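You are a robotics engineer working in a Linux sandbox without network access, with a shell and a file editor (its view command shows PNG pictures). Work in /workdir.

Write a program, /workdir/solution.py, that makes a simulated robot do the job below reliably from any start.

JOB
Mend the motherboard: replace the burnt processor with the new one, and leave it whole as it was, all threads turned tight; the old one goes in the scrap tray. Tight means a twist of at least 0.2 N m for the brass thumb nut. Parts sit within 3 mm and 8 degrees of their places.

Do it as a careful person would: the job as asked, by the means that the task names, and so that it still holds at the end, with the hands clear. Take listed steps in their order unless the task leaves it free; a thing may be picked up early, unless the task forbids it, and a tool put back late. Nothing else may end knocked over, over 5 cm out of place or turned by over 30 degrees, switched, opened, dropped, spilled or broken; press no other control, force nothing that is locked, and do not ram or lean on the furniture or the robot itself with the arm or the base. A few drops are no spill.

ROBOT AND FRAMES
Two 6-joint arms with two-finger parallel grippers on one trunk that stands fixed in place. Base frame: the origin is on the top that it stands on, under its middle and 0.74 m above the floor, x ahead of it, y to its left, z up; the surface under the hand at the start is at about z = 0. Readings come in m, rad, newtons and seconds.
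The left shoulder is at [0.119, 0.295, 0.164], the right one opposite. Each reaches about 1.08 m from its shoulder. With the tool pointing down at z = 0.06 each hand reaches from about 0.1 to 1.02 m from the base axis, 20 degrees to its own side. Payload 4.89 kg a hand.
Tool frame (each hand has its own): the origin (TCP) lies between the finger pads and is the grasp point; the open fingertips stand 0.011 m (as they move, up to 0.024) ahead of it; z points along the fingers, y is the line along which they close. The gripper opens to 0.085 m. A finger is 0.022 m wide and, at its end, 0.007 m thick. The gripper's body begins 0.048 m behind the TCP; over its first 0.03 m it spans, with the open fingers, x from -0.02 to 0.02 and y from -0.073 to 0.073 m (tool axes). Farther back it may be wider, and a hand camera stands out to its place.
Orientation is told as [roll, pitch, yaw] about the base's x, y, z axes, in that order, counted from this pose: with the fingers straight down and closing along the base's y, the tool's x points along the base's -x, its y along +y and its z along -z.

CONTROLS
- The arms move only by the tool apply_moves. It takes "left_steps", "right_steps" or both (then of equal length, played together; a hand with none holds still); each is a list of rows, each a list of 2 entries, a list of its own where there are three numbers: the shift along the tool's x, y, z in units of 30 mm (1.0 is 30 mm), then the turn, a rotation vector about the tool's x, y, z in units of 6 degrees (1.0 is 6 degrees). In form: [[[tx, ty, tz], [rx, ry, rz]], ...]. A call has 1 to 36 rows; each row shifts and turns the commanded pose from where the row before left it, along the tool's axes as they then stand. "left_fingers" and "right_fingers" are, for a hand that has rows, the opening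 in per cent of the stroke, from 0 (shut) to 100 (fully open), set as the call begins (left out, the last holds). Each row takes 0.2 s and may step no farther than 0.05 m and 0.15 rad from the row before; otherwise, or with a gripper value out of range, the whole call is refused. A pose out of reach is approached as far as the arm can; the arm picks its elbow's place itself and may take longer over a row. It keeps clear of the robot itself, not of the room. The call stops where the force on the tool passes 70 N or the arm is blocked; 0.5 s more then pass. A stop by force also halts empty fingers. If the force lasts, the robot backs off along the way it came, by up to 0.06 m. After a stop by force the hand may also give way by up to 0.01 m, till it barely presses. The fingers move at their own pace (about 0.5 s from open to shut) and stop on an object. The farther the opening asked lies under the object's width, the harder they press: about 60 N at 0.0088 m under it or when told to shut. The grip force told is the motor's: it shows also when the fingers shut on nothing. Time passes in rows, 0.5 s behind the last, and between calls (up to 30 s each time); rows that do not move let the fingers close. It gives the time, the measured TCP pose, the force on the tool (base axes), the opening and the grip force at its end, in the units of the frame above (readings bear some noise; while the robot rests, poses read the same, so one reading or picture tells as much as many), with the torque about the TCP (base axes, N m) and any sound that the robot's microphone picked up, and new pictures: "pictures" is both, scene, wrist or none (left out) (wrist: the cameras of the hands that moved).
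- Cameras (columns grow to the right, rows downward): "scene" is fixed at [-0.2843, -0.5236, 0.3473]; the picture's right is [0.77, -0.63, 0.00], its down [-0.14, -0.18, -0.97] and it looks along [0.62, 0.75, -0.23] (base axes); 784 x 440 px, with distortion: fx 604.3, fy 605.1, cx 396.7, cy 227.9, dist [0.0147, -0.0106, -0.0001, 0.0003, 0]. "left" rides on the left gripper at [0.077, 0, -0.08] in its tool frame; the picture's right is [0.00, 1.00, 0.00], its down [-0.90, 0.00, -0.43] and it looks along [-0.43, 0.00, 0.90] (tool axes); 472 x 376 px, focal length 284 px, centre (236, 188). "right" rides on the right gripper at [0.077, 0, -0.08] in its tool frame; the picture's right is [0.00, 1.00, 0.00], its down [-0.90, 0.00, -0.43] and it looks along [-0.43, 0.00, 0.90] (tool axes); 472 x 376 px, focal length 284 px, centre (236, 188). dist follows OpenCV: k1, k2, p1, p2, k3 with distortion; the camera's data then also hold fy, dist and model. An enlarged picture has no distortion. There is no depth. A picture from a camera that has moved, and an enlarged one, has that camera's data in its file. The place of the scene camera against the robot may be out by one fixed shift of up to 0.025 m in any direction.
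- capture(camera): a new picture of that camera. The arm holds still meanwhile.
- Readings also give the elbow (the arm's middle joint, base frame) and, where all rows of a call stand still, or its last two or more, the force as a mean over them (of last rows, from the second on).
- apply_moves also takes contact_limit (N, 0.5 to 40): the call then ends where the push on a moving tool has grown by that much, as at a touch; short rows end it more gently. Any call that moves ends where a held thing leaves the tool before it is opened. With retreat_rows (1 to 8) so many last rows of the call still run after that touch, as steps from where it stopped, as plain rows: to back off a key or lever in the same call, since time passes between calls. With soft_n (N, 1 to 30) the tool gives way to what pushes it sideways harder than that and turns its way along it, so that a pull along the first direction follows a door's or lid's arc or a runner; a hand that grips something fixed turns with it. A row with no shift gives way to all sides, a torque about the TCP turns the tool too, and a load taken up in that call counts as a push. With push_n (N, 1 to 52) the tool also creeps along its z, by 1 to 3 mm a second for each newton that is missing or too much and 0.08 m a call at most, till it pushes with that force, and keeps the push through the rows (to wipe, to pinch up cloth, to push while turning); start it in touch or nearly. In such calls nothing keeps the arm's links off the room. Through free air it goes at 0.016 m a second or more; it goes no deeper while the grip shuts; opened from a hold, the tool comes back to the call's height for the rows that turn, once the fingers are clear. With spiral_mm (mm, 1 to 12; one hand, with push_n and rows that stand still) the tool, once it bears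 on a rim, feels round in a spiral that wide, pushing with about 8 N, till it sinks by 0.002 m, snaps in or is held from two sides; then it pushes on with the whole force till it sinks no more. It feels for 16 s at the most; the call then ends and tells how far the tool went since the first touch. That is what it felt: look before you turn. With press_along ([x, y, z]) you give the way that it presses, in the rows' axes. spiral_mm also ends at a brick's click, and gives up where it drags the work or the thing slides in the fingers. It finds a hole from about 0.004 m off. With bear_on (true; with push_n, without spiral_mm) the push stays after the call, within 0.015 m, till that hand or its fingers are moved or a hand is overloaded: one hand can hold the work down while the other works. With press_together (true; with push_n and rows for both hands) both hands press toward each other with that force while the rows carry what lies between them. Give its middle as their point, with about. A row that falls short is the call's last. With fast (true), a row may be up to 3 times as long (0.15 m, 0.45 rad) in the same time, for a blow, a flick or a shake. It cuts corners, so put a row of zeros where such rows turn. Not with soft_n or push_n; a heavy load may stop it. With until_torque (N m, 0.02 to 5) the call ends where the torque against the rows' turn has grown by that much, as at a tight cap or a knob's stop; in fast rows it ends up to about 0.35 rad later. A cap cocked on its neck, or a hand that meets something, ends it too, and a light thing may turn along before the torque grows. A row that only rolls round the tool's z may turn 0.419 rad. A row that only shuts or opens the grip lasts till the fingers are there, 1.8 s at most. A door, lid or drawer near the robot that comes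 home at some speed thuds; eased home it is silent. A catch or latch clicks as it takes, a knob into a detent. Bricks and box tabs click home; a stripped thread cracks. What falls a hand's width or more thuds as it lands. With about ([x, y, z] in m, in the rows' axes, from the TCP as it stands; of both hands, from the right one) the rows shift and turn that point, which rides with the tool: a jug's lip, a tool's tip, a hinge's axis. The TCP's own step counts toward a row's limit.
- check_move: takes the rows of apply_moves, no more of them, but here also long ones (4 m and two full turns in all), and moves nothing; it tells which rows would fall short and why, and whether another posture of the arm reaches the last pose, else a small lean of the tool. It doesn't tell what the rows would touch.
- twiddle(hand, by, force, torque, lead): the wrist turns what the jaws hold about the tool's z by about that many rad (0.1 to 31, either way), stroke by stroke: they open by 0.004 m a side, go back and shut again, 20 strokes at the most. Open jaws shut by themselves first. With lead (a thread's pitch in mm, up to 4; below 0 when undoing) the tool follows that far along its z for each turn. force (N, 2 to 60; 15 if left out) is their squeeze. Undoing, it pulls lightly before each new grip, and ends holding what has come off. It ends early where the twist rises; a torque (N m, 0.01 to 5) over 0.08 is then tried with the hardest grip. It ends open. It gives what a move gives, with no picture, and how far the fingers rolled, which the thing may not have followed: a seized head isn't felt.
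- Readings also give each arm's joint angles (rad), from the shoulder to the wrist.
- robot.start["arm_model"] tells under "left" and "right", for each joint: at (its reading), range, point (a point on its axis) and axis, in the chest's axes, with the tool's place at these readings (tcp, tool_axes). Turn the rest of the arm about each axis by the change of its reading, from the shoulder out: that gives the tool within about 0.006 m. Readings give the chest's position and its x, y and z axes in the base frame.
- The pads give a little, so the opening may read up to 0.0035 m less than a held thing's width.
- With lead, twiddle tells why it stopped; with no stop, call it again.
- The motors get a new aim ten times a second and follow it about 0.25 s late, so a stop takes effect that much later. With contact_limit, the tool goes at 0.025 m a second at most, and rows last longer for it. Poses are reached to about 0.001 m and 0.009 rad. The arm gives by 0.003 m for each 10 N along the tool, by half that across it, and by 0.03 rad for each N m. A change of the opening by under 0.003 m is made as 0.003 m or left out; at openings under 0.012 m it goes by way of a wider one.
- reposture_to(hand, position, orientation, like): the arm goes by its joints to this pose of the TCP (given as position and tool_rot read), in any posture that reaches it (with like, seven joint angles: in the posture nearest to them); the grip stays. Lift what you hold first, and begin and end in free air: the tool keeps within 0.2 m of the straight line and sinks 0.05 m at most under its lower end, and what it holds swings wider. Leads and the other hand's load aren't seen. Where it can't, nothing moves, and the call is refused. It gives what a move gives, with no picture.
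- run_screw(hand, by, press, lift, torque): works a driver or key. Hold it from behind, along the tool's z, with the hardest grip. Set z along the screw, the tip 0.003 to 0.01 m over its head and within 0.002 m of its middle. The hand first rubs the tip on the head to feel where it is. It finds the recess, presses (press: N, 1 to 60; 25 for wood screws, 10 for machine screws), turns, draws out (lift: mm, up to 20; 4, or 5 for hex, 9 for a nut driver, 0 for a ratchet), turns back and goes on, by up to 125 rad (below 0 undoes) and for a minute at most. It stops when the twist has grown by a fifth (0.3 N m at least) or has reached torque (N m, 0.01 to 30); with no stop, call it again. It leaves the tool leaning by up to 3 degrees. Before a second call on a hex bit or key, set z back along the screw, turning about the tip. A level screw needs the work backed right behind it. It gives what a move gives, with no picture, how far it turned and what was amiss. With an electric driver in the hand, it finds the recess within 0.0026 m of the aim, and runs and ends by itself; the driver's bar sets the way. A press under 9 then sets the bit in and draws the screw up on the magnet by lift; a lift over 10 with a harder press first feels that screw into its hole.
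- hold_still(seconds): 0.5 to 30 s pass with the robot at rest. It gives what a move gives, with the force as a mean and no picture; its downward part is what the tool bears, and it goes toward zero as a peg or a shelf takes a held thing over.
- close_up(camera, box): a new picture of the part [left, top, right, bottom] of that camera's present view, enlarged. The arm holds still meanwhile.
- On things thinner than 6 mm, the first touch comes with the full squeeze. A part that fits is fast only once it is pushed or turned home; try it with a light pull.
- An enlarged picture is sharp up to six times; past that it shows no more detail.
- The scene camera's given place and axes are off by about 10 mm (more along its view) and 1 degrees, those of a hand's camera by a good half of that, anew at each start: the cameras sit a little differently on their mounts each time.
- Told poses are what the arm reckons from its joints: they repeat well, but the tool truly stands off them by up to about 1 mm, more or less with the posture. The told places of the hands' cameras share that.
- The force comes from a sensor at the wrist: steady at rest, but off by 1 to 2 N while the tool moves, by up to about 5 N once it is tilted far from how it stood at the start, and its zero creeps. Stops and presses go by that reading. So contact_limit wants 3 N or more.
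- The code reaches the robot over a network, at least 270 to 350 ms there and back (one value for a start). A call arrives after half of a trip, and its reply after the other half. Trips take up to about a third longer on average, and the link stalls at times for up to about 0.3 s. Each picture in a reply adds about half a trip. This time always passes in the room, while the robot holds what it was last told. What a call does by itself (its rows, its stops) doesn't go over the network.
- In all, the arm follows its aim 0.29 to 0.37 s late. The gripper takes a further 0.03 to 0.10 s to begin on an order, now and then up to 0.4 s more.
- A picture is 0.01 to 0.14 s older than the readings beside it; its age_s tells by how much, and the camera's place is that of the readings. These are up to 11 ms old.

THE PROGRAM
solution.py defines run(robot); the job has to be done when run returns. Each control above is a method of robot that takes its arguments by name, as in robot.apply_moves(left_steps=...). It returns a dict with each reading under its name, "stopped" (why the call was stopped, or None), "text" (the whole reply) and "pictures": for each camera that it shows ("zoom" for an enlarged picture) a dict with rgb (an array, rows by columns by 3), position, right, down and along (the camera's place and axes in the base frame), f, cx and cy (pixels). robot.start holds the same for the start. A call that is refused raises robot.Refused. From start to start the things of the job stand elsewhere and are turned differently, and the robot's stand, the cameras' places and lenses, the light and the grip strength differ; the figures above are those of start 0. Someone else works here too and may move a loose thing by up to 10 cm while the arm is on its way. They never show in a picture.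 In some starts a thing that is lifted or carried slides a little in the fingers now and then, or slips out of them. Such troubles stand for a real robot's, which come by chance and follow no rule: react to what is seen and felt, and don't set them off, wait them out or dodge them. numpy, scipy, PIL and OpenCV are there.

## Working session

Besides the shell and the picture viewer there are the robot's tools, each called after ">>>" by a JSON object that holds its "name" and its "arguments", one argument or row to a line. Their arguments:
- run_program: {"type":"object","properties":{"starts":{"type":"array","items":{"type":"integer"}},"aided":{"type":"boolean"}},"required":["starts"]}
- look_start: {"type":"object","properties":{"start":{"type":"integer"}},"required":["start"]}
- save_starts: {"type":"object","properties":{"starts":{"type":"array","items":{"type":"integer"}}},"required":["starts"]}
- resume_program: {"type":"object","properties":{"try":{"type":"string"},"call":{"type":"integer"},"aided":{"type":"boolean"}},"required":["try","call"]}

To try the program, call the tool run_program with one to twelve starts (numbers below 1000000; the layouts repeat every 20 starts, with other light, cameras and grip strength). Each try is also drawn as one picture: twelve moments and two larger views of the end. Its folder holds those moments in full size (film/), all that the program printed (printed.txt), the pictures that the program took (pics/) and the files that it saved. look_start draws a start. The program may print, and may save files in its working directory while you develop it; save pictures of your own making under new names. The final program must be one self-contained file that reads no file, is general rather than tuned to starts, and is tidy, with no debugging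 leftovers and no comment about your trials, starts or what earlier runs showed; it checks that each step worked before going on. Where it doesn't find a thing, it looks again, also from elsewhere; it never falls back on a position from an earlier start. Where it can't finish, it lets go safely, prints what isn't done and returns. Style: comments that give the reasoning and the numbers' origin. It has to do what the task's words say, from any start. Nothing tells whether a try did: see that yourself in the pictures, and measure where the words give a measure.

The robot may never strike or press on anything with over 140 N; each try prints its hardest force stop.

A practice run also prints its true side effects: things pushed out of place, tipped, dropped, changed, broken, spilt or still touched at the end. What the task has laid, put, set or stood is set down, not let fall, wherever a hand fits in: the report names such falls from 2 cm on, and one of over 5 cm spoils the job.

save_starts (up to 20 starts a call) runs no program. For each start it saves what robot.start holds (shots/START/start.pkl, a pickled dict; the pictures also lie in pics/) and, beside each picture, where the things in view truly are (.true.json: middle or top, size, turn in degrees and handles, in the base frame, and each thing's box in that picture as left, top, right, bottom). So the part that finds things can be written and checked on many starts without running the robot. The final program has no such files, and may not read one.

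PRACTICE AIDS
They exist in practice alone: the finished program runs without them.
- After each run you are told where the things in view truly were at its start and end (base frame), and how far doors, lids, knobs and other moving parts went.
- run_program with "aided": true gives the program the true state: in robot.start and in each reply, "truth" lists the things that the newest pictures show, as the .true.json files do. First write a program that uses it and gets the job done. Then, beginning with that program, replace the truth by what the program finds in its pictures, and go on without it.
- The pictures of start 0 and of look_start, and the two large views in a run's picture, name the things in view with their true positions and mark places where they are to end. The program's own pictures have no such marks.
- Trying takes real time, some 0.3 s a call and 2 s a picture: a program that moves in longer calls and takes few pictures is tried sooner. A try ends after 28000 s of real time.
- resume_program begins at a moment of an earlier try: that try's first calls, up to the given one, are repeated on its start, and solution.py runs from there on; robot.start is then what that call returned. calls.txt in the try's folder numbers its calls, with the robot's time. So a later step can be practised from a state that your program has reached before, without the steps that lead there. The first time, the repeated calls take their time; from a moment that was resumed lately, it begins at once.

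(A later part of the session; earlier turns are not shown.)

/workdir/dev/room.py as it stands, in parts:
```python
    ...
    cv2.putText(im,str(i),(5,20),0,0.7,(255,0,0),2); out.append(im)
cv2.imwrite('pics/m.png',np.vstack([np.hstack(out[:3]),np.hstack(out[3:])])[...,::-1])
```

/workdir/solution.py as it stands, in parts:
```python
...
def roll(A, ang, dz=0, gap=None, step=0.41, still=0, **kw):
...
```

View /workdir/pics/m2.png

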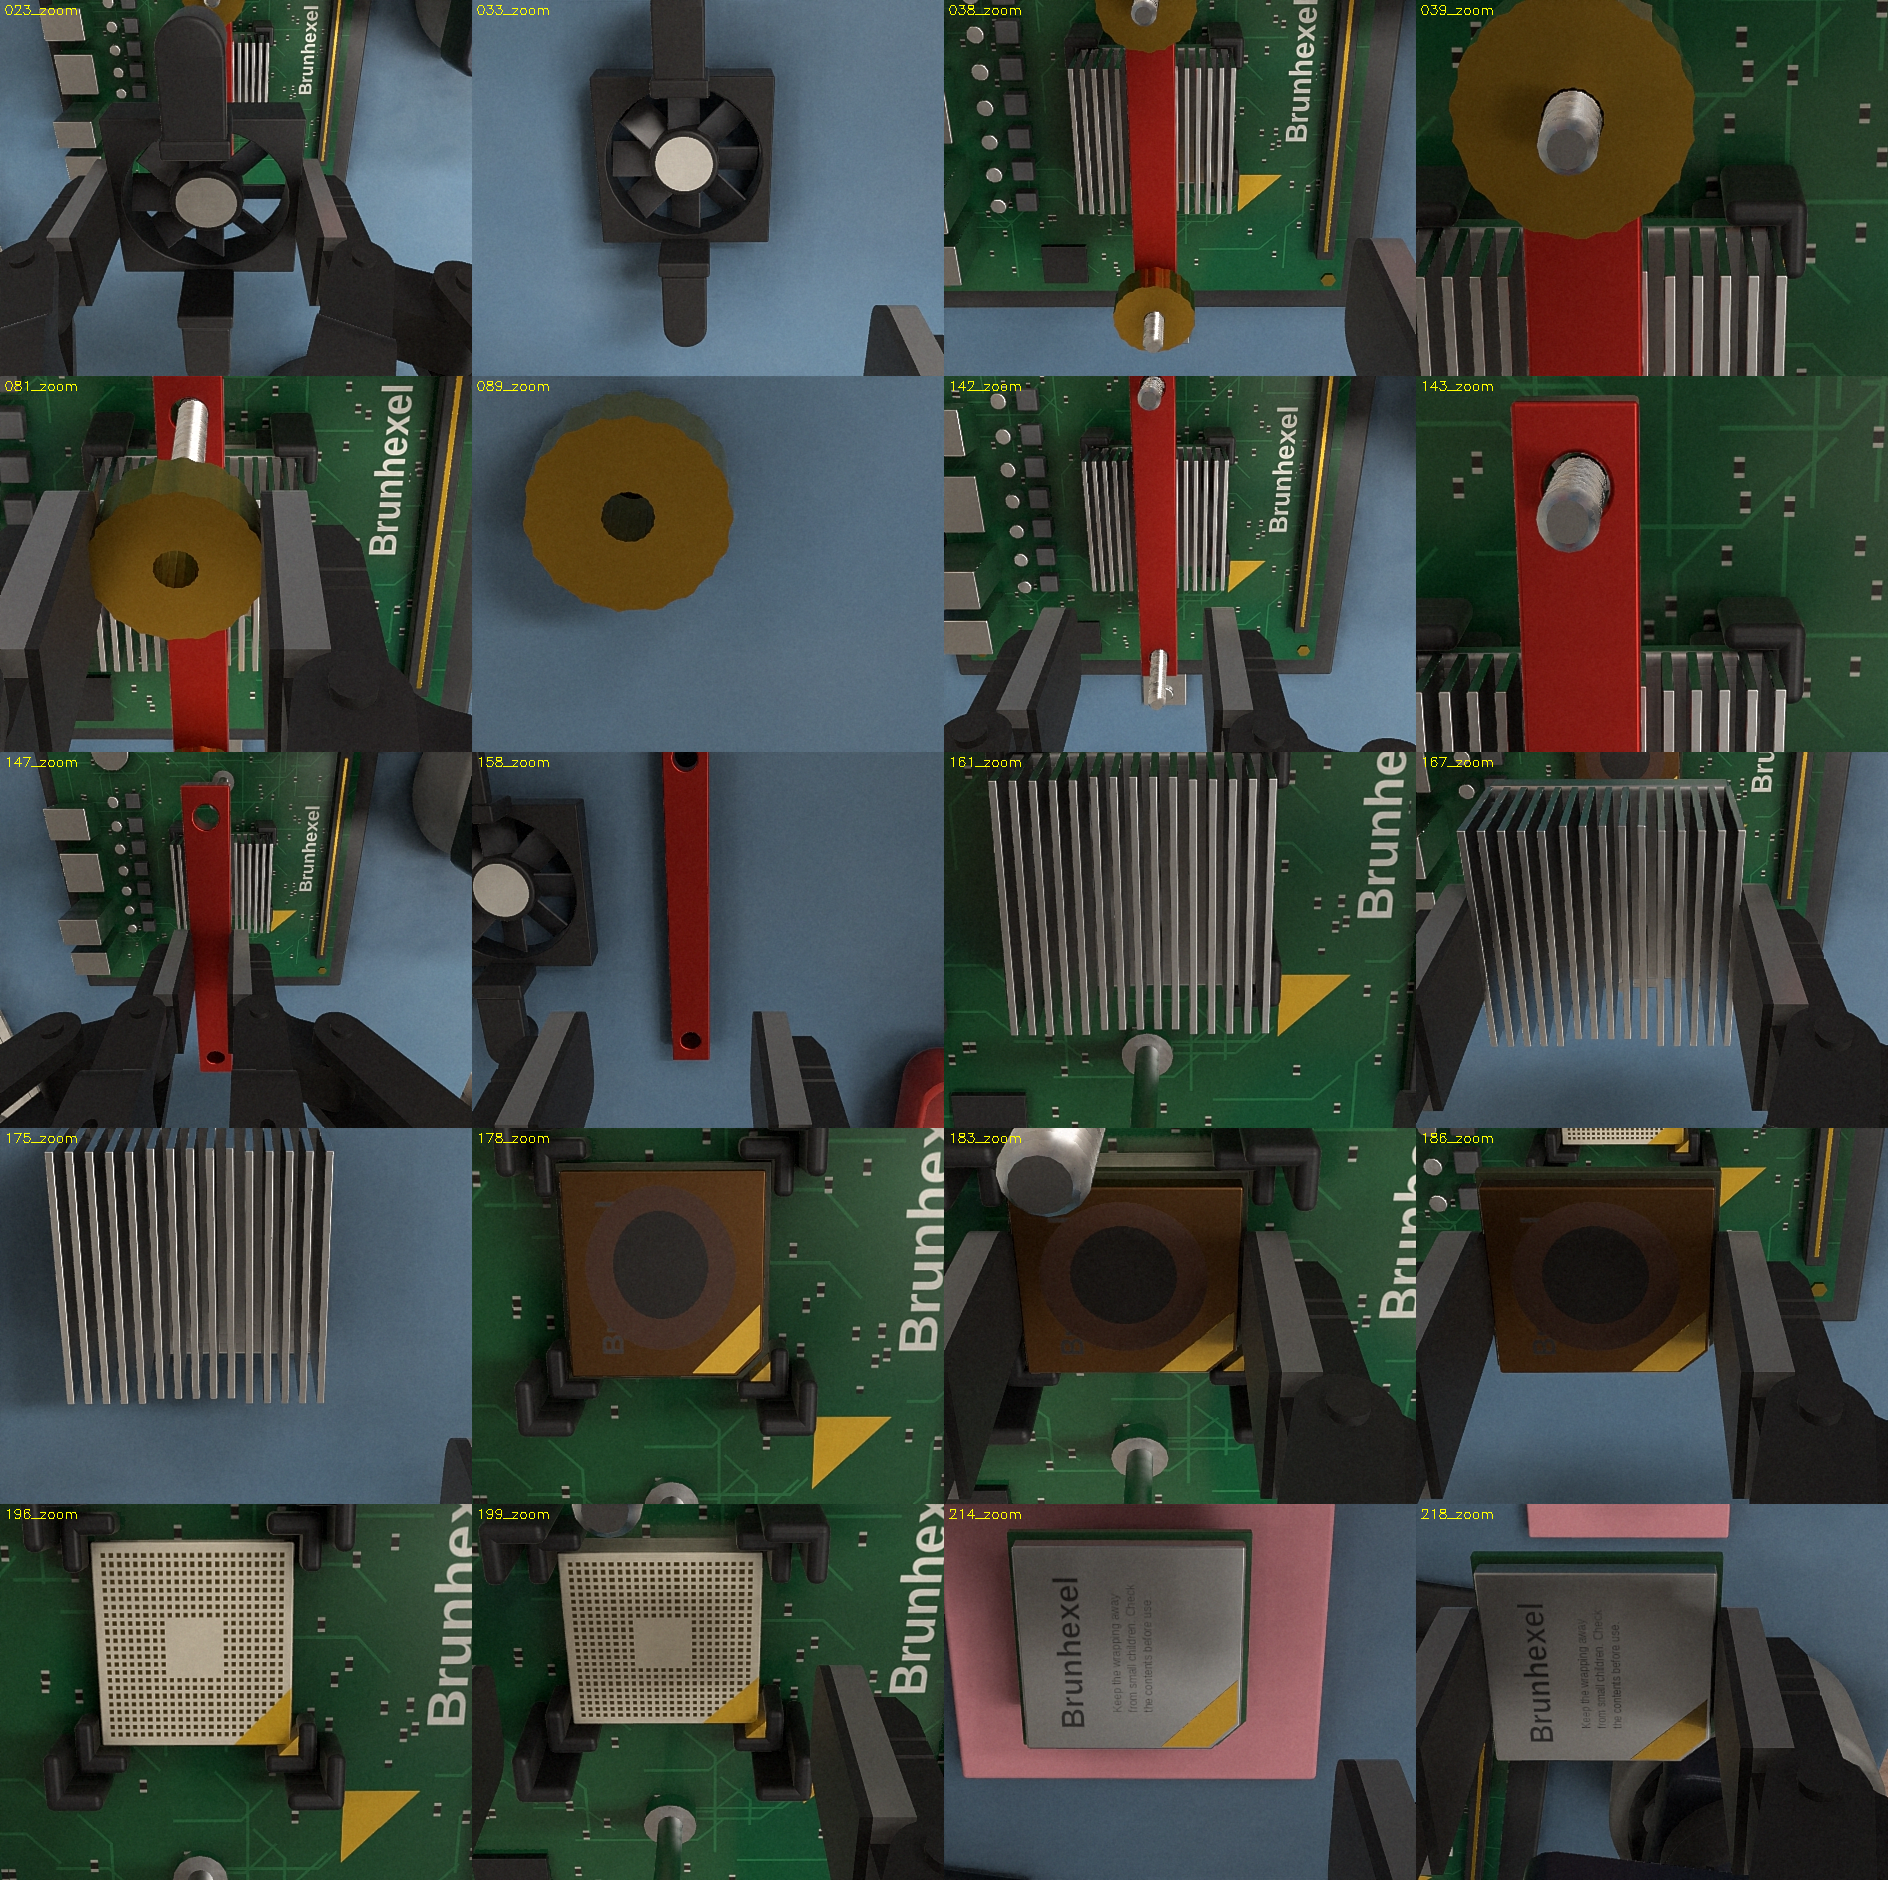

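```bash
cd /workdir; cat > dev/bundle0.py <<'E'
import numpy as np, json
from scipy.optimize import least_squares
from scipy.spatial.transform import Rotation as Rot
np.set_printoptions(precision=4,suppress=True)
V=[json.load(open('runs/012_start0/pics/%s_right.json'%n)) for n in ('013','016','018','021')]
off=[(0,0),(944,0),(0,752),(944,752)]
# names by world quadrant: x sign, y sign
obs={0:dict(pcbPP=(243,50),pcbPM=(699,49),pcbMP=(297,442),pcbMM=(645,441),plPP=(198,10),plPM=(742,9),plMP=(276,448),plMM=(669,447),hub=(471,349),hexPP=(259,68),hexPM=(683,66),hexMP=(312,432),hexMM=(632,431),coin=(639,150),conMM=(650,407)),
1:dict(pcbPM=(1211,57),pcbMM=(1616,56),pcbPP=(1258,411),pcbMP=(1570,411),plPM=(1183,7),plMM=(1646,6),plPP=(1246,427),plMP=(1586,426),hub=(1440,295),hexPM=(1227,73),hexMM=(1601,71),hexPP=(1270,402),hexMP=(1561,402),conPM=(1432,62),conMM=(1562,62),conPP=(1433,91),conMP=(1561,89),coin=(1297,106),t3=(1528,316)),
2:dict(pcbMM=(238,806),pcbMP=(692,806),pcbPM=(293,1194),pcbPP=(640,1194),plMM=(194,767),plMP=(735,766),plPM=(272,1202),plPP=(663,1200),hub=(466,1049),hexMM=(255,824),hexMP=(675,823),hexPM=(307,1185),hexPP=(627,1185),t3=(543,887),t1=(542,931),t2=(582,931),conMM=(246,880),conMP=(280,879),conPM=(266,1018),conPP=(296,1018),coin=(327,1134)),
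3:dict(pcbMP=(1212,815),pcbPP=(1615,814),pcbMM=(1259,1167),pcbPM=(1571,1167),plMP=(1184,767),plPP=(1644,766),plMM=(1247,1184),plPM=(1585,1183),hub=(1388,1052),hexMP=(1227,831),hexPP=(1600,829),hexMM=(1270,1159),hexPM=(1560,1158),t2=(1324,911),t1=(1325,948),t3=(1290,948),coin=(1509,1138))}
names=sorted({k for o in obs.values() for k in o})
def res(x):
    r=[];P=dict(zip(names,x[6:].reshape(-1,3)))
    for i,o in obs.items():
        c=V[i];R=np.array([c['right'],c['down'],c['along']]).T;p=np.array(c['position'])+R@x[:3];R=R@Rot.from_rotvec(x[3:6]).as_matrix()
        for k,U in o.items():
            d=(P[k]+[.165,.15,0]-p)@R
            r+=list(d[:2]/d[2]*284+[236,188]-(np.array(U)-off[i]+.5)/2)
    r+=list(x[:3]/0.005*.3)+list(x[3:6]/0.01*.3)+[(P['hub'][2]-.080)*1e3,(P['pcbPP'][1]-P['pcbMP'][1])*1e3]
    return r
s=least_squares(res,np.zeros(6+3*len(names)))
print(s.x[:6],np.std(s.fun))
for k,p in zip(names,s.x[6:].reshape(-1,3)):print(k,np.round(p*1000,1))
E
python3 dev/bundle0.py
```

```text
[ 0.0008 -0.0032 -0.0138  0.0039 -0.0021  0.0023] 0.44517924495458355
coin [ 60.6 -65.9  21.3]
conMM [-48.7 -81.8  30.6]
conMP [-49.6 -71.5  24.7]
conPM [  3.2 -82.   31. ]
conPP [  3.3 -71.2  28.2]
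hexMM [-67.6 -78.9  19.8]
hexMP [-67.9  78.1  20. ]
hexPM [ 89.3 -78.9  19.8]
hexPP [89.1 78.4 20. ]
hub [ 0.8 -0.1 80. ]
pcbMM [-73.5 -84.6  19.5]
pcbMP [-73.3  84.2  20. ]
pcbPM [ 95.  -84.9  19.4]
pcbPP [95.1 84.2 19.4]
plMM [ -87.8 -104.5    3.5]
plMP [-88.2 103.5   2.9]
plPM [ 109.6 -104.3    3.1]
plPP [109.5 103.8   3.3]
t1 [-29.7  30.4  20.6]
t2 [-29.4  46.4  19.8]
t3 [-46.1  30.1  18.4]
```

```bash
mkdir -p /workdir/src; cd /workdir; cat > dev/vis0.py <<'E'
import numpy as np, cv2, json
from scipy.spatial.transform import Rotation
np.set_printoptions(precision=4,suppress=True,linewidth=170)
def pose(R=None,p=(0,0,0)):
    T=np.eye(4)
    if R is not None: T[:3,:3]=R
    T[:3,3]=p; return T
def twist(x): return pose(Rotation.from_rotvec(x[3:6]).as_matrix(),x[:3])
def apply(T,P): return np.asarray(P)@T[:3,:3].T+T[:3,3]
inv=np.linalg.inv
def flat(x,y,z,yaw): return twist([x,y,z,0,0,yaw])
MOUNT=pose(np.array([[0,1,0],[-0.9026,0,-0.4305],[-0.4305,0,0.9026]]).T,[0.077,0,-0.08])
class View:
    def __init__(s,path):
        c=json.load(open(path.replace('.png','.json'))); s.name=path
        s.bgr=cv2.imread(path); s.img=cv2.GaussianBlur(s.bgr[...,::-1].astype(np.float32),(0,0),0.7)
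        R=Rotation.from_matrix(np.array([c['right'],c['down'],c['along']]).T).as_matrix()
        s.told=pose(R,c['position']); s.f=c['f']; s.c=np.array([c['cx'],c['cy']])-0.5
        s.tool=s.told@inv(MOUNT); s.cam=s.told
    def pix(s,Q,fs=1): return Q[...,:2]/Q[...,2:]*s.f*fs+s.c
def rect(x0,x1,y0,y1): return np.array([[x0,y0],[x1,y0],[x1,y1],[x0,y1]],float)
def disc(x,y,r,n=24,a0=0):
    a=a0+np.arange(n)*2*np.pi/n; return np.stack([x+r*np.cos(a),y+r*np.sin(a)],1)
class Shape:
    def __init__(s,step): s.step=step; s.solids=[]; s.P=[]; s.T=[]; s.tag=[]; s.cur=0
    def line(s,a,b,n=None):
        a,b=np.array(a,float),np.array(b,float); L=np.linalg.norm(b-a); n=n or max(1,int(round(L/s.step)))
        for t in (np.arange(n)+.5)/n: s.P.append(a+t*(b-a)); s.T.append((b-a)/L); s.tag.append(s.cur)
        s.cur+=1
    def outline(s,poly,z):
        for a,b in zip(poly,np.roll(poly,-1,0)): s.line([*a,z],[*b,z])
    def solid(s,poly,z0,z1):
        d=np.roll(poly,-1,0)-poly; n=np.c_[d[:,1],-d[:,0],0*d[:,0]]; n/=np.linalg.norm(n,axis=1)[:,None]
        s.solids.append((np.r_[n,[[0,0,1],[0,0,-1]]],np.r_[(n[:,:2]*poly).sum(1),z1,-z0]/1000))
    def prism(s,poly,z0,z1,foot=True):
        s.solid(poly,z0,z1); s.outline(poly,z1)
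        if foot: s.outline(poly,z0)
    def done(s): s.P=np.array(s.P)/1000; s.T=np.array(s.T); s.tag=np.array(s.tag); return s
def hidden(P,eye,solids):
    out=np.zeros(len(P),bool); D=eye-P
    for n,o in solids:
        depth=o-1e-4-P@n.T; rate=D@n.T
        t=depth/np.where(np.abs(rate)<1e-12,1e-12,rate)
        enter=np.where(rate<0,t,0).max(1); leave=np.where(rate>=0,t,1).min(1)
        out|=np.maximum(enter,0)<np.minimum(leave,1)
    return out
def tip(gap): return 0.011+np.sqrt(0.05715**2-(gap/2-0.0058)**2)-0.0438
def fingers(gap):
    s=Shape(1); g=gap*500; t=tip(gap)*1000
    for k in (1,-1):
        y=sorted([k*(g-.3),k*(g+10)]); s.solid(rect(-12,12,*y),-50,t+1)
        y=sorted([k*(g+5),k*(g+60)]); s.solid(rect(-16,16,*y),-50,t-12)
    return s.solids
def seen(v,shape,T,gap=0.085):
    eye=v.cam[:3,3]; Q=apply(inv(v.cam)@T,shape.P); uv=v.pix(Q); h,w=v.img.shape[:2]
    ok=(Q[:,2]>.02)&(uv>3).all(1)&(uv<[w-4,h-4]).all(1)
    ok&=~hidden(shape.P,apply(inv(T),eye),shape.solids)
    ok&=~hidden(apply(inv(v.tool)@T,shape.P),apply(inv(v.tool),eye),fingers(gap))
    t=v.pix(apply(inv(v.cam)@T,shape.P+1e-4*shape.T))-uv; t/=np.linalg.norm(t,axis=1)[:,None]+1e-12
    return np.flatnonzero(ok),uv[ok],np.c_[t[ok,1],-t[ok,0]]
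def snap(v,uv,n,reach):
    s=np.arange(-np.ceil(reach)-1.5,np.ceil(reach)+1.6,.5); t=np.c_[-n[:,1],n[:,0]]
    prof=0
    for k in (-1.5,0,1.5):
        g=((uv+k*t)[:,None]+s[None,:,None]*n[:,None]).astype(np.float32)
        prof=prof+cv2.remap(v.img,g,None,cv2.INTER_CUBIC,borderMode=cv2.BORDER_REPLICATE)/3
    g=np.linalg.norm(prof[:,2:]-prof[:,:-2],axis=2); s=s[2:-2]
    l,m,r=g[:,:-2],g[:,1:-1],g[:,2:]
    score=np.where((m>=l)&(m>r),m/(m+12)*np.exp(-.5*(s/(.6*reach))**2),0)
    k=score.argmax(1); i=np.arange(len(k)); l,m,r=l[i,k],m[i,k],r[i,k]
    off=s[k]+np.clip(.25*(l-r)/np.minimum(l-2*m+r,-1e-6),-.25,.25)
    return off,np.where(score[i,k]>0,m*m/(m*m+36),0)
def draw(v,shape,T,gap=0.085,sc=2,col=(0,255,255),im=None):
    if im is None: im=cv2.resize(np.clip(255*(v.bgr/255.)**.7,0,255).astype(np.uint8),None,fx=sc,fy=sc,interpolation=cv2.INTER_CUBIC)
    i,uv,n=seen(v,shape,T,gap)
    for u in uv: cv2.circle(im,tuple(np.round(((u+.5)*sc-.5)*16).astype(int)),14,col,-1,cv2.LINE_AA,4)
    return im
def mont(ims,cols,out='pics/m.png'):
    H=max(i.shape[0] for i in ims);W=max(i.shape[1] for i in ims)
    M=np.zeros(((len(ims)+cols-1)//cols*H,cols*W,3),np.uint8)
    for k,i in enumerate(ims): M[k//cols*H:k//cols*H+i.shape[0],k%cols*W:k%cols*W+i.shape[1]]=i
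    cv2.imwrite(out,M)
def ortho(v,T,z,x0,x1,y0,y1,k):
    X,Y=np.meshgrid(np.arange(x0,x1,1/k),np.arange(y1,y0,-1/k)); P=np.stack([X,Y,0*X+z],-1)/1000
    im=cv2.remap(v.bgr,v.pix(apply(inv(v.cam)@T,P)).astype(np.float32),None,cv2.INTER_CUBIC)
    return np.clip(255*(im/255.)**.7,0,255).astype(np.uint8)
E
for s in 0 2 4 5 7 9 10 12 16 17; do ls runs/012_start$s/pics/*.png | grep -v 000_ | xargs -n1 basename | tr '\n' ' '; python3 -c "
import json;print([t['centre'] for t in json.load(open('shots/$s/pics/000_scene.true.json'))['things'] if 'fan' in t['name']])"; done; cat runs/004_start4/solution.py | sed -n '/^def run/,$p'
```

```text
006_right.png 008_right.png 011_right.png 013_right.png 016_right.png 018_right.png 021_right.png 025_zoom.png [[0.165, 0.15, 0.083]]
006_right.png 009_right.png 011_right.png 014_right.png 016_right.png 019_right.png 021_right.png 025_zoom.png [[0.165, -0.05, 0.083]]
006_right.png 008_right.png 011_right.png 013_right.png 016_right.png 018_right.png 021_right.png 025_zoom.png [[0.165, 0.05, 0.083]]
006_right.png 008_right.png 011_right.png 013_right.png 016_right.png 018_right.png 021_right.png 025_zoom.png [[0.165, -0.05, 0.083]]
006_right.png 009_right.png 011_right.png 014_right.png 016_right.png 019_right.png 021_right.png 025_zoom.png [[0.165, -0.05, 0.083]]
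006_right.png 009_right.png 011_right.png 014_right.png 016_right.png 019_right.png 021_right.png 025_zoom.png [[0.165, 0.15, 0.083]]
006_right.png 008_right.png 011_right.png 013_right.png 016_right.png 018_right.png 021_right.png 025_zoom.png [[0.165, 0.05, 0.083]]
006_right.png 008_right.png 011_right.png 013_right.png 016_right.png 018_right.png 021_right.png 025_zoom.png [[0.165, 0.05, 0.083]]
006_right.png 008_right.png 011_right.png 013_right.png 016_right.png 018_right.png 021_right.png 025_zoom.png [[0.165, 0.1, 0.083]]
006_right.png 009_right.png 011_right.png 014_right.png 016_right.png 019_right.png 021_right.png 025_zoom.png [[0.165, 0.15, 0.083]]
def run(robot):
    L = Arm(robot,'left'); R = Arm(robot,'right')
    L.go([0.5,0.35,0.36])
    B=np.array([0.165,0.05,0.06])
    R.go([0.25,-0.15,0.33])
    for yaw,tilt in ((90,45),(125,45),(55,45)):
        R.go(*view_pose(B,0.24,yaw,tilt)); 
        zoom_at(R,B,0.13)
        zoom_at(R,B+[0,-0.05,0.02],0.06)
        zoom_at(R,B+[0,-0.02,-0.03],0.07)
    R.go([0.2,0,0.25],down(90))
    R.go(*view_pose(B,0.2,180,10)); zoom_at(R,B,0.13); zoom_at(R,B+[0,-0.05,0.02],0.06)
    R.go([0.2,0,0.25],down(90))
    N=[0.063,-0.121,0.02]
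    R.go(*view_pose(N,0.2,90,-20)); R.cap(); zoom_at(R,N,0.09)
    R.go(*view_pose(N,0.2,140,35)); zoom_at(R,N,0.09)
    print(R.rep['truth'])
```

```bash
cd /workdir; cat > dev/fitboard.py <<'E'
import sys,glob; sys.path.insert(0,'dev')
from vis0 import *
D=dict(zp=17.,x0=-74.,x1=96.,y0=-85.,y1=85.,tx=-30.,ty=30.,tl=16.,cx0=-49.,cx1=3.,cy0=-82.,cy1=-71.,cz=28.,hub=9.,hz=78.,px0=-88.,px1=110.,py=104.,pz=3.)
def board(d):
    s=Shape(4)
    s.outline(rect(d['x0'],d['x1'],d['y0'],d['y1']),d['zp']); s.solid(rect(-74,96,-85,85),15,16)
    s.step=2
    s.outline(np.array([[d['tx'],d['ty']],[d['tx'],d['ty']+d['tl']],[d['tx']-d['tl'],d['ty']]]),d['zp'])
    s.outline(disc(0,0,d['hub']),d['hz']); 
    s.step=4
    s.prism(rect(d['cx0'],d['cx1'],d['cy0'],d['cy1']),d['zp'],d['cz'],foot=False)
    s.outline(rect(d['px0'],d['px1'],-d['py'],d['py']),d['pz'])
    s.solid(rect(-27.5,27.5,-27.5,27.5),18,76); s.solid(rect(-7,7,-59,59),55,65)
    for k in(-1,1):
        s.solid(disc(0,50*k,13),66,80); s.solid(rect(-7,7,*sorted([28*k,57*k])),80,98)
    s.solid(rect(72,97,-50,75),17,36)
    return s.done()
def load(st): return [View(f) for f in sorted(glob.glob('runs/012_start%d/pics/*.png'%st))[3:]][3:]
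BY={0:.15,2:-.05,4:.05,5:-.05,7:-.05,9:.15,10:.05,12:.05,16:.1,17:.15}
def coarse(v,sh,T):
    i,uv,n=seen(v,sh,T); gx=cv2.Sobel(v.img,-1,1,0)/4; gy=cv2.Sobel(v.img,-1,0,1)/4
    r=np.arange(-20,21); S=np.stack(np.meshgrid(r,r),-1).reshape(-1,2)
    g=(uv[None]+S[:,None]).astype(np.float32)
    e=np.linalg.norm(cv2.remap(gx,g,None,1)*n[None,:,:1]+cv2.remap(gy,g,None,1)*n[None,:,1:],axis=2)
    return S[(e/(e+15)).mean(1).argmax()]
def solve(sets,D,free,reaches=(0,4,3,2,2,1.5,1.5)):
    X={k:np.zeros(11) for k in sets}; D=dict(D)
    def T_of(k,x): return flat(.165,BY[k],0,0)@twist([x[6],x[7],x[8],0,0,x[9]])
    for reach in reaches:
        sh=board(D); dsh=[]
        for f in free:
            d=dict(D); d[f]+=.01; s2=board(d); dsh.append((s2.P-sh.P)/.01 if len(s2.P)==len(sh.P) else 0*sh.P)
        n=11*len(sets)+len(free); A=[];b=[];w=[];tags=[]
        for j,(k,vs) in enumerate(sets.items()):
            x=X[k]
            for v in vs:
                v.cam=v.told@twist(x[:6]); T=T_of(k,x); i,uv,nr=seen(v,sh,T)
                if len(i)<5: continue
                if reach==0: off=nr@coarse(v,sh,T); ww=np.ones(len(i))*.1*(v.f<450)
                else: off,ww=snap(v,uv,nr,reach*max(1,v.f/500)); ww=ww/(1+(off/(.3*reach*max(1,v.f/500)))**2)
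                def pj(x,P): return (v.pix(apply(inv(v.told@twist(x[:6]))@T_of(k,x),P),1+x[10])*nr).sum(1)
                u0=pj(x,sh.P[i]); off=off+(uv*nr).sum(1)-u0; J=np.zeros((len(i),n))
                for m in range(11): J[:,11*j+m]=(pj(x+np.eye(11)[m]*1e-6,sh.P[i])-u0)/1e-6
                for m,dp in enumerate(dsh): J[:,11*len(sets)+m]=(pj(x,sh.P[i]+dp[i]*.01)-u0)/.01
                sc=min(1,400/v.f); A.append(J*sc);b.append(off*sc);w.append(ww);tags.append(sh.tag[i])
        A=np.concatenate(A);b=np.concatenate(b);w=np.concatenate(w);tags=np.concatenate(tags)
        sig=np.r_[np.tile([.008]*3+[.015]*3+[.01,.01,1e-5,.02,FS],len(sets)),[3 if reach else 1e-3]*len(free)]; cur=np.r_[np.concatenate(list(X.values())),np.zeros(len(free))]
        dx=np.linalg.solve(A.T@(A*w[:,None])+np.diag(1/sig**2),A.T@(w*b)-cur/sig**2)
        for j,k in enumerate(sets): X[k]=X[k]+dx[11*j:11*j+11]
        for m,f in enumerate(free): D[f]+=dx[11*len(sets)+m]
    print('rms',np.sqrt((w*b*b).sum()/w.sum()),'w',w.mean())
    for k,vs in sets.items():
        for v in vs: v.cam=v.told@twist(X[k][:6]); v.T=T_of(k,X[k])
    return X,D
FS=1e-6
if __name__=='__main__':
    sets={k:load(k) for k in BY}
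    sets[4]+=[View('runs/004_start4/pics/%s_zoom.png'%n) for n in('005','009','014','020')]
    X,D=solve(sets,D,[f for f in D if f!='zp'],(0,0,4,3,3,2,2,2,1.5,1.5))
    for k,x in X.items(): print(k,np.round(x[:3]*1e3,1),np.round(np.degrees(x[3:6]),2),np.round(x[6:9]*1e3,2),np.round(np.degrees(x[9]),2),x[10])
    print({k:round(float(v),2) for k,v in D.items()})
    import pickle; pickle.dump((X,D),open('dev/cal0.pkl','wb'))
    sh=board(D); mont([draw(v,sh,v.T,sc=1.33) for v in sets[4]],3)
E
python3 dev/fitboard.py
```

```text
rms 0.30126142585091675 w 0.49891658124873256
0 [ 2.1  1.6 -2.5] [-0.46 -0.17 -0.46] [ 3.36  2.14 -0.  ] 0.58 -2.599808263185778e-10
2 [ 3.   0.8 -8.9] [-0.5   0.31 -0.23] [ 2.24 -0.39 -0.  ] 0.17 -9.622898843292476e-11
4 [ 2.4 -2.8 -4.4] [-1.66  2.78 -5.41] [ 2.06 -0.42  0.  ] 5.6 2.3843735037647935e-10
5 [ 1.4 -1.8 -4.3] [-0.74  0.01 -0.18] [ 0.6   0.24 -0.  ] -0.16 3.831731762407054e-10
7 [-3.1  1.4 -6. ] [ 0.03 -0.27  0.81] [ 0.47  0.13 -0.  ] -0.78 -3.435299710164585e-11
9 [ 4.3 -5.  -6.1] [-0.49  0.04 -0.57] [-0.04 -0.15 -0.  ] 0.61 -1.7583597710565247e-11
10 [-1.1  3.5 -0. ] [ 0.56 -0.92  1.68] [5.5 5.9 0. ] -1.67 -6.118111065488116e-10
12 [ 0.9 -1.1  1.7] [ 0.15  0.2  -1.  ] [0.03 0.21 0.  ] 0.47 6.512276267440949e-11
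16 [-5.3  0.   1.5] [-0.63  0.18 -0.7 ] [3.91 4.94 0.  ] 1.13 4.1378282131089794e-11
17 [ 2.1  3.9 -3.1] [ 0.63  0.24 -0.34] [-0.11  0.43 -0.  ] 0.53 8.852103411904083e-11
{'zp': 17.0, 'x0': -75.15, 'x1': 95.27, 'y0': -85.23, 'y1': 85.11, 'tx': -30.7, 'ty': 30.64, 'tl': 17.03, 'cx0': -50.23, 'cx1': 2.07, 'cy0': -82.41, 'cy1': -72.19, 'cz': 28.34, 'hub': 9.3, 'hz': 78.57, 'px0': -89.92, 'px1': 109.76, 'py': 104.76, 'pz': 2.83}
```

View /workdir/pics/m.png

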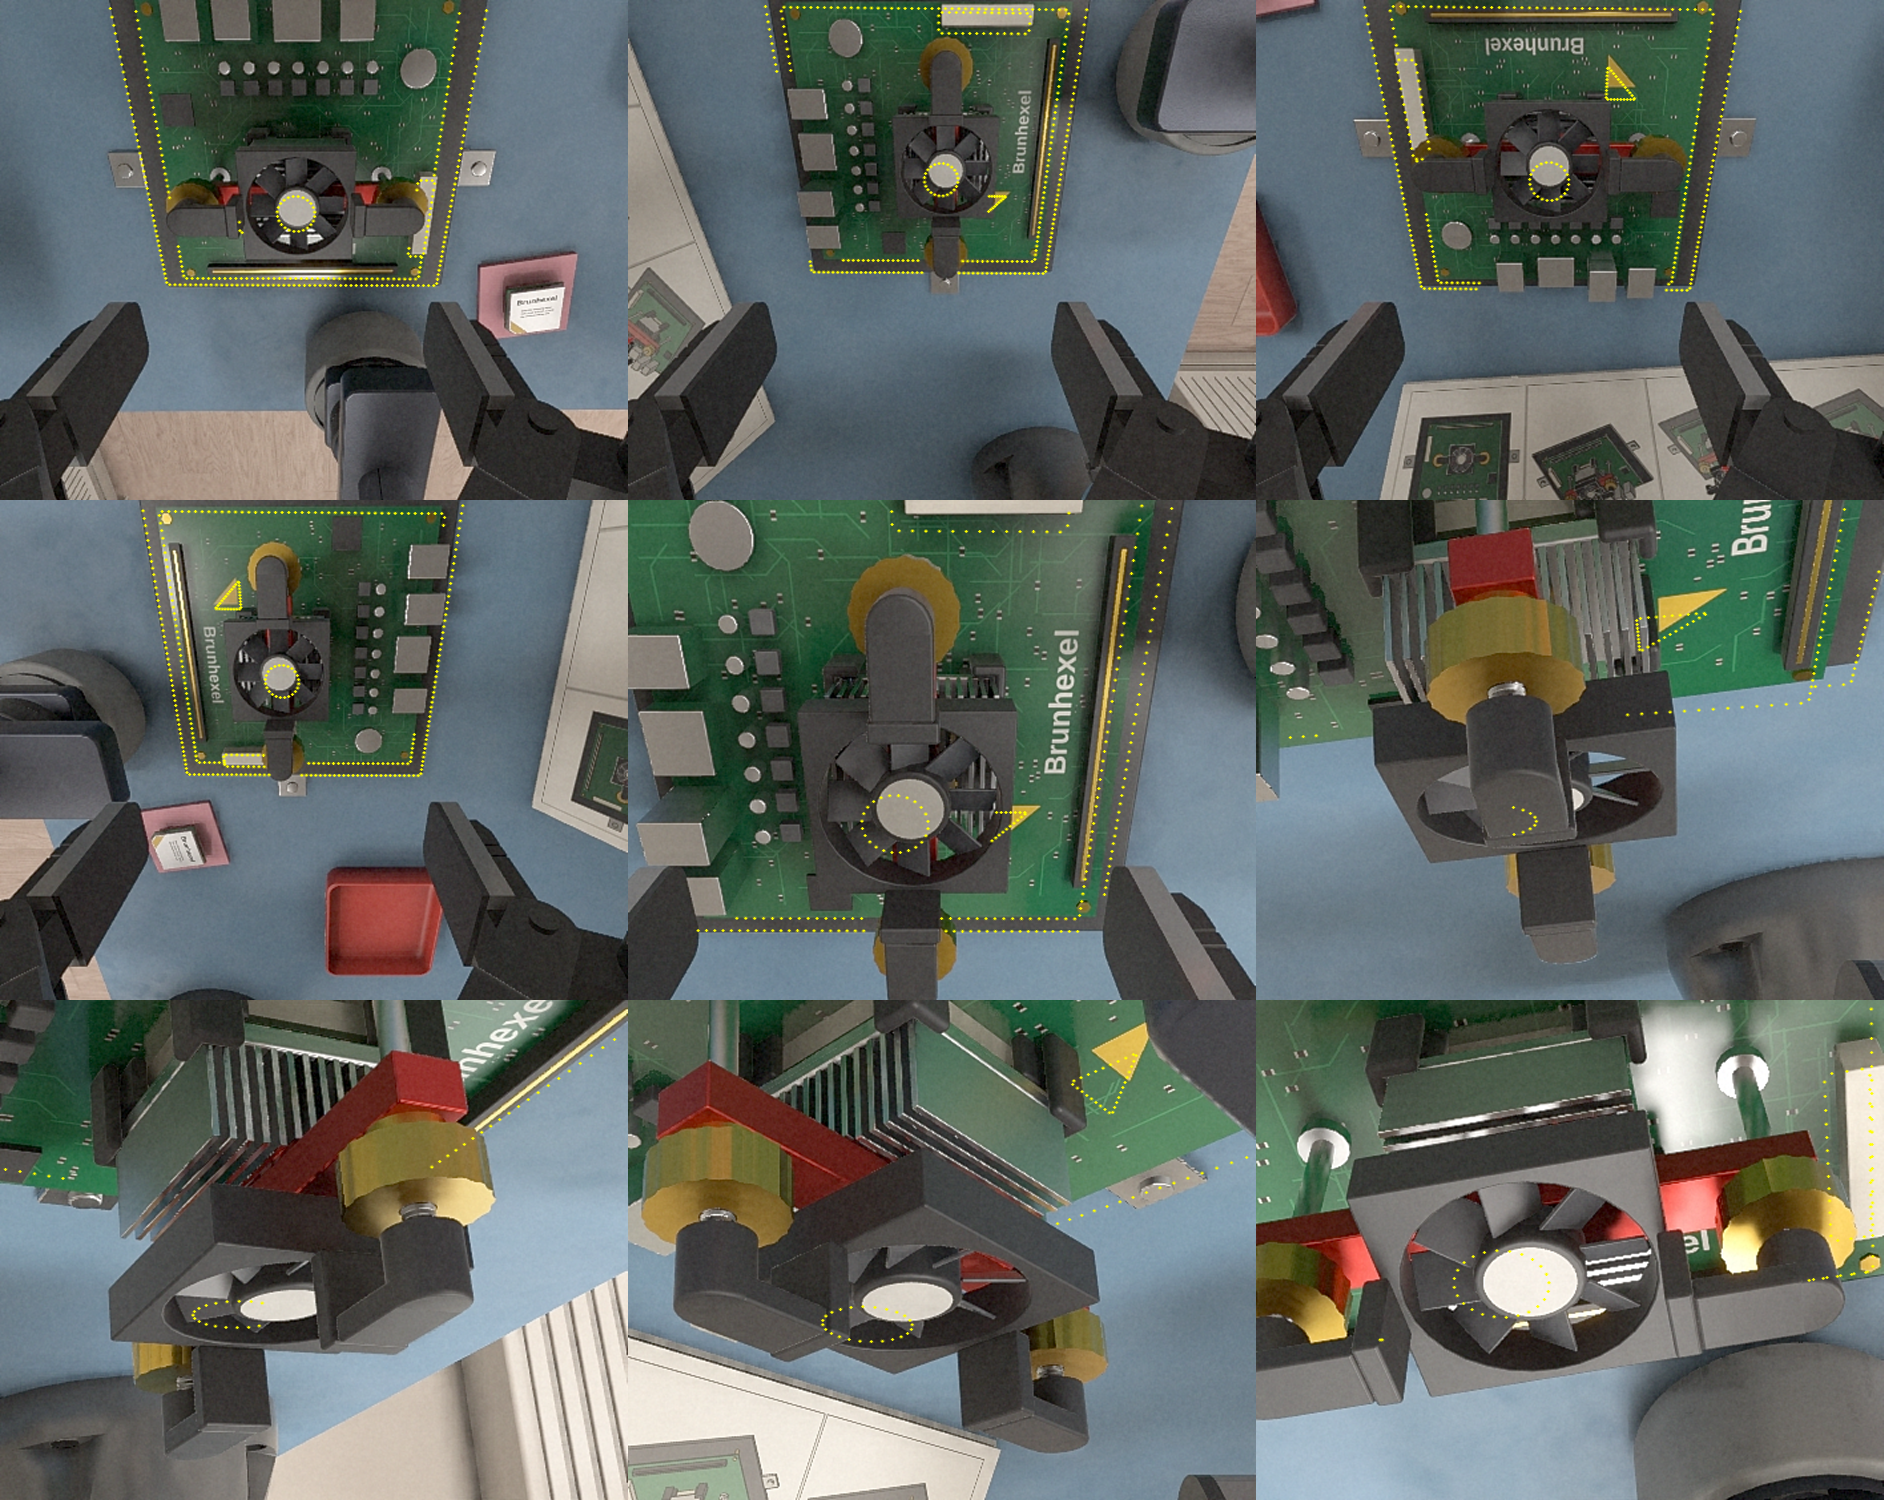

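```bash
cd /workdir; python3 - <<'E'
s=open('dev/fitboard.py').read()
a=s.index('def coarse'); b=s.index('def solve')
s=s[:a]+'''def coarse(v,sh,T):
    i,uv,n=seen(v,sh,T); gx=cv2.Sobel(v.img,-1,1,0)/4; gy=cv2.Sobel(v.img,-1,0,1)/4
    k=max(1,v.f/400); r=np.arange(-20,21)*k; S=np.stack(np.meshgrid(r,r),-1).reshape(-1,2); best=(0,)
    for dz in np.arange(-.02,.021,.002):
        u=v.pix(apply(inv(v.cam)@T,sh.P[i])+[0,0,dz])
        g=(u[None]+S[:,None]).astype(np.float32)
        e=np.linalg.norm(cv2.remap(gx,g,None,1)*n[None,:,:1]+cv2.remap(gy,g,None,1)*n[None,:,1:],axis=2)
        e=(e/(e+25)).mean(1)
        if e.max()>best[0]: best=(e.max(),u+S[e.argmax()])
    return ((best[1]-uv)*n).sum(1)
'''+s[b:]
s=s.replace("off=nr@coarse(v,sh,T); ww=np.ones(len(i))*.1*(v.f<450)","off=coarse(v,sh,T); ww=np.ones(len(i))*.1*(v.f<300)")
s=s.replace("D=dict(zp=17.,x0=-74.,x1=96.,y0=-85.,y1=85.,tx=-30.,ty=30.,tl=16.,cx0=-49.,cx1=3.,cy0=-82.,cy1=-71.,cz=28.,hub=9.,hz=78.,px0=-88.,px1=110.,py=104.,pz=3.)","D=dict(zp=17.,x0=-75.,x1=95.,y0=-85.,y1=85.,tx=-30.5,ty=30.5,tl=17.,cx0=-50.,cx1=2.,cy0=-82.4,cy1=-72.,cz=28.,hub=9.3,hz=78.5,px0=-90.,px1=110.,py=105.,pz=3.)").replace("(0,0,4,3,3,2,2,2,1.5,1.5)","(0,3,3,2,2,2,1.5,1.5)")
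open('dev/fitboard.py','w').write(s)
E
time python3 dev/fitboard.py
```

```text
rms 0.2022663498191963 w 0.7217012739658643
0 [  0.6  -5.4 -14.4] [-0.16 -0.02  0.04] [ 0.66 -0.22 -0.  ] 0.2 3.243305060515187e-10
2 [  7.3   1.5 -11.2] [-0.4  -0.3  -0.38] [-0.41 -0.29 -0.  ] -0.02 2.0746896034958729e-10
4 [8.7 7.3 0.5] [-0.07 -0.   -0.1 ] [-0.15  0.26  0.  ] 0.21 -3.8558607641552585e-10
5 [ 1.4 -1.8 -4. ] [-0.71  0.01 -0.19] [ 0.51  0.24 -0.  ] -0.15 1.7713717040543594e-10
7 [-3.1  1.5 -5.8] [ 0.06 -0.27  0.79] [ 0.39  0.14 -0.  ] -0.77 -2.7779317651853094e-10
9 [ 4.3 -4.9 -5.8] [-0.46  0.04 -0.58] [-0.13 -0.14 -0.  ] 0.62 -2.675712133790345e-10
10 [-0.5  0.8 13.2] [ 0.2  -0.49 -0.29] [0.35 0.17 0.  ] 0.47 -6.780384248961809e-11
12 [ 1. -1.  2.] [ 0.18  0.2  -1.03] [-0.07  0.22  0.  ] 0.51 -1.0166330202259403e-10
16 [-3.7 -3.3 11.4] [-0.42 -0.28 -0.12] [0.04 0.25 0.  ] 0.36 1.169189919412397e-10
17 [ 2.1  4.  -2.9] [ 0.66  0.23 -0.35] [-0.19  0.43 -0.  ] 0.53 -1.7881522938106315e-10
{'zp': 17.0, 'x0': -74.93, 'x1': 95.23, 'y0': -85.14, 'y1': 85.04, 'tx': -30.5, 'ty': 30.5, 'tl': 17.0, 'cx0': -50.06, 'cx1': 2.1, 'cy0': -82.28, 'cy1': -72.13, 'cz': 28.41, 'hub': 9.25, 'hz': 78.53, 'px0': -90.02, 'px1': 110.01, 'py': 105.0, 'pz': 2.26}
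real	0m25.814s
user	0m28.118s
sys	0m2.155s
```

```bash
cd /workdir; cat > dev/t1.py <<'E'
import sys; sys.path.insert(0,'dev')
import fitboard as fb, pickle, glob
from vis0 import *
X,D=pickle.load(open('dev/cal0.pkl','rb'))
sets={k:fb.load(k)+[View(sorted(glob.glob('runs/012_start%d/pics/*.png'%k))[5])] for k in (0,2,4,7,12)}
sets[4]+=[View('runs/004_start4/pics/%s_zoom.png'%n) for n in('005','009','014','020')]
for FS in (1e-6,0.02):
    fb.FS=FS; X,D2=fb.solve(sets,D,[],(0,3,3,2,2,2,1.5,1.5))
    for k,x in X.items(): print(k,np.round(x[:3]*1e3,1),np.round(np.degrees(x[3:6]),2),np.round(x[6:9]*1e3,2),np.round(np.degrees(x[9]),2),round(x[10],4))
    if FS<1e-3: pickle.dump((X,D),open('dev/cal1.pkl','wb'))
E
python3 dev/t1.py
```

```text
rms 0.23103929554012892 w 0.6817525077286214
0 [  0.7  -5.5 -14.4] [-0.19 -0.05  0.14] [ 0.68 -0.22 -0.  ] 0.1 0.0
2 [  7.4   1.5 -11.2] [-0.4  -0.3  -0.39] [-0.41 -0.3  -0.  ] -0.01 0.0
4 [9.1 6.8 0.5] [-0.17 -0.1  -0.07] [-0.14  0.28  0.  ] 0.14 0.0
7 [-3.9  1.5 -5.8] [0.07 0.02 0.2 ] [ 0.31  0.05 -0.  ] -0.12 -0.0
12 [ 1.6 -1.   2. ] [ 0.16 -0.03 -0.6 ] [-0.01  0.28  0.  ] 0.02 0.0
rms 0.3399476156563066 w 0.47403274166776177
0 [  0.6  -5.5 -15. ] [-0.2  -0.03  0.08] [ 0.65 -0.26 -0.  ] 0.16 0.0015
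2 [  6.    1.5 -16.5] [-0.31 -0.22  0.23] [-0.29 -0.04 -0.  ] -0.65 0.0023
4 [ 8.9  5.2 -8.8] [-0.35 -0.23  0.32] [ 2.59  0.86 -0.  ] -0.74 -0.0008
7 [-3.8  1.4 -5.5] [0.06 0.   0.19] [ 0.3   0.05 -0.  ] -0.12 -0.0007
12 [ 1.6 -1.   1.9] [ 0.16 -0.03 -0.6 ] [-0.01  0.28  0.  ] 0.03 0.0001
```

```bash
cd /workdir; cat > dev/t2.py <<'E'
import sys; sys.path.insert(0,'dev')
import pickle, glob
from vis0 import *
X,D=pickle.load(open('dev/cal1.pkl','rb')); x=X[4]
B=flat(.165,.05,0,0)@twist([x[6],x[7],0,0,0,x[9]])
def V(n):
    v=View(glob.glob('runs/%s_start4/pics/%s_*.png'%tuple(n.split('/')))[0]); v.cam=v.told@twist(x[:6]); return v
def grid(v,T,z,x0,x1,y0,y1,k,st=5):
    im=ortho(v,T,z,x0,x1,y0,y1,k)
    for a in range(int(np.ceil(x0/st))*st,int(x1),st):
        for b in range(int(np.ceil(y0/st))*st,int(y1),st): cv2.circle(im,(int(round((a-x0)*k)),int(round((y1-b)*k))),1,(0,255,255) if a and b else (0,0,255),-1)
        if a%(2*st)==0: cv2.putText(im,str(a),(int((a-x0)*k)-8,10),0,.35,(255,255,255))
    for b in range(int(np.ceil(y0/st))*st,int(y1),st):
        if b%(2*st)==0: cv2.putText(im,str(b),(0,int((y1-b)*k)+3),0,.35,(255,255,255))
    return im
if __name__=='__main__':
    ims=[grid(V('012/025'),B,98,-30,30,-62,-2,10),grid(V('012/025'),B,80,-30,30,-30,30,10),grid(V('008/161'),B,57,-30,30,-30,30,10),
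     grid(V('008/178'),B,32,-30,30,-30,30,10),grid(V('008/196'),B,26,-30,30,-30,30,10),grid(V('005/039'),B,80,-15,15,-65,-35,20),
     grid(V('007/143'),B,65,-15,15,-65,-35,20),grid(V('009/239'),B,32,-30,30,-30,30,10),grid(V('007/143'),B,94,-15,15,-65,-35,20)]
    mont(ims,3)
E
python3 dev/t2.py
```

```text
(no output)
```

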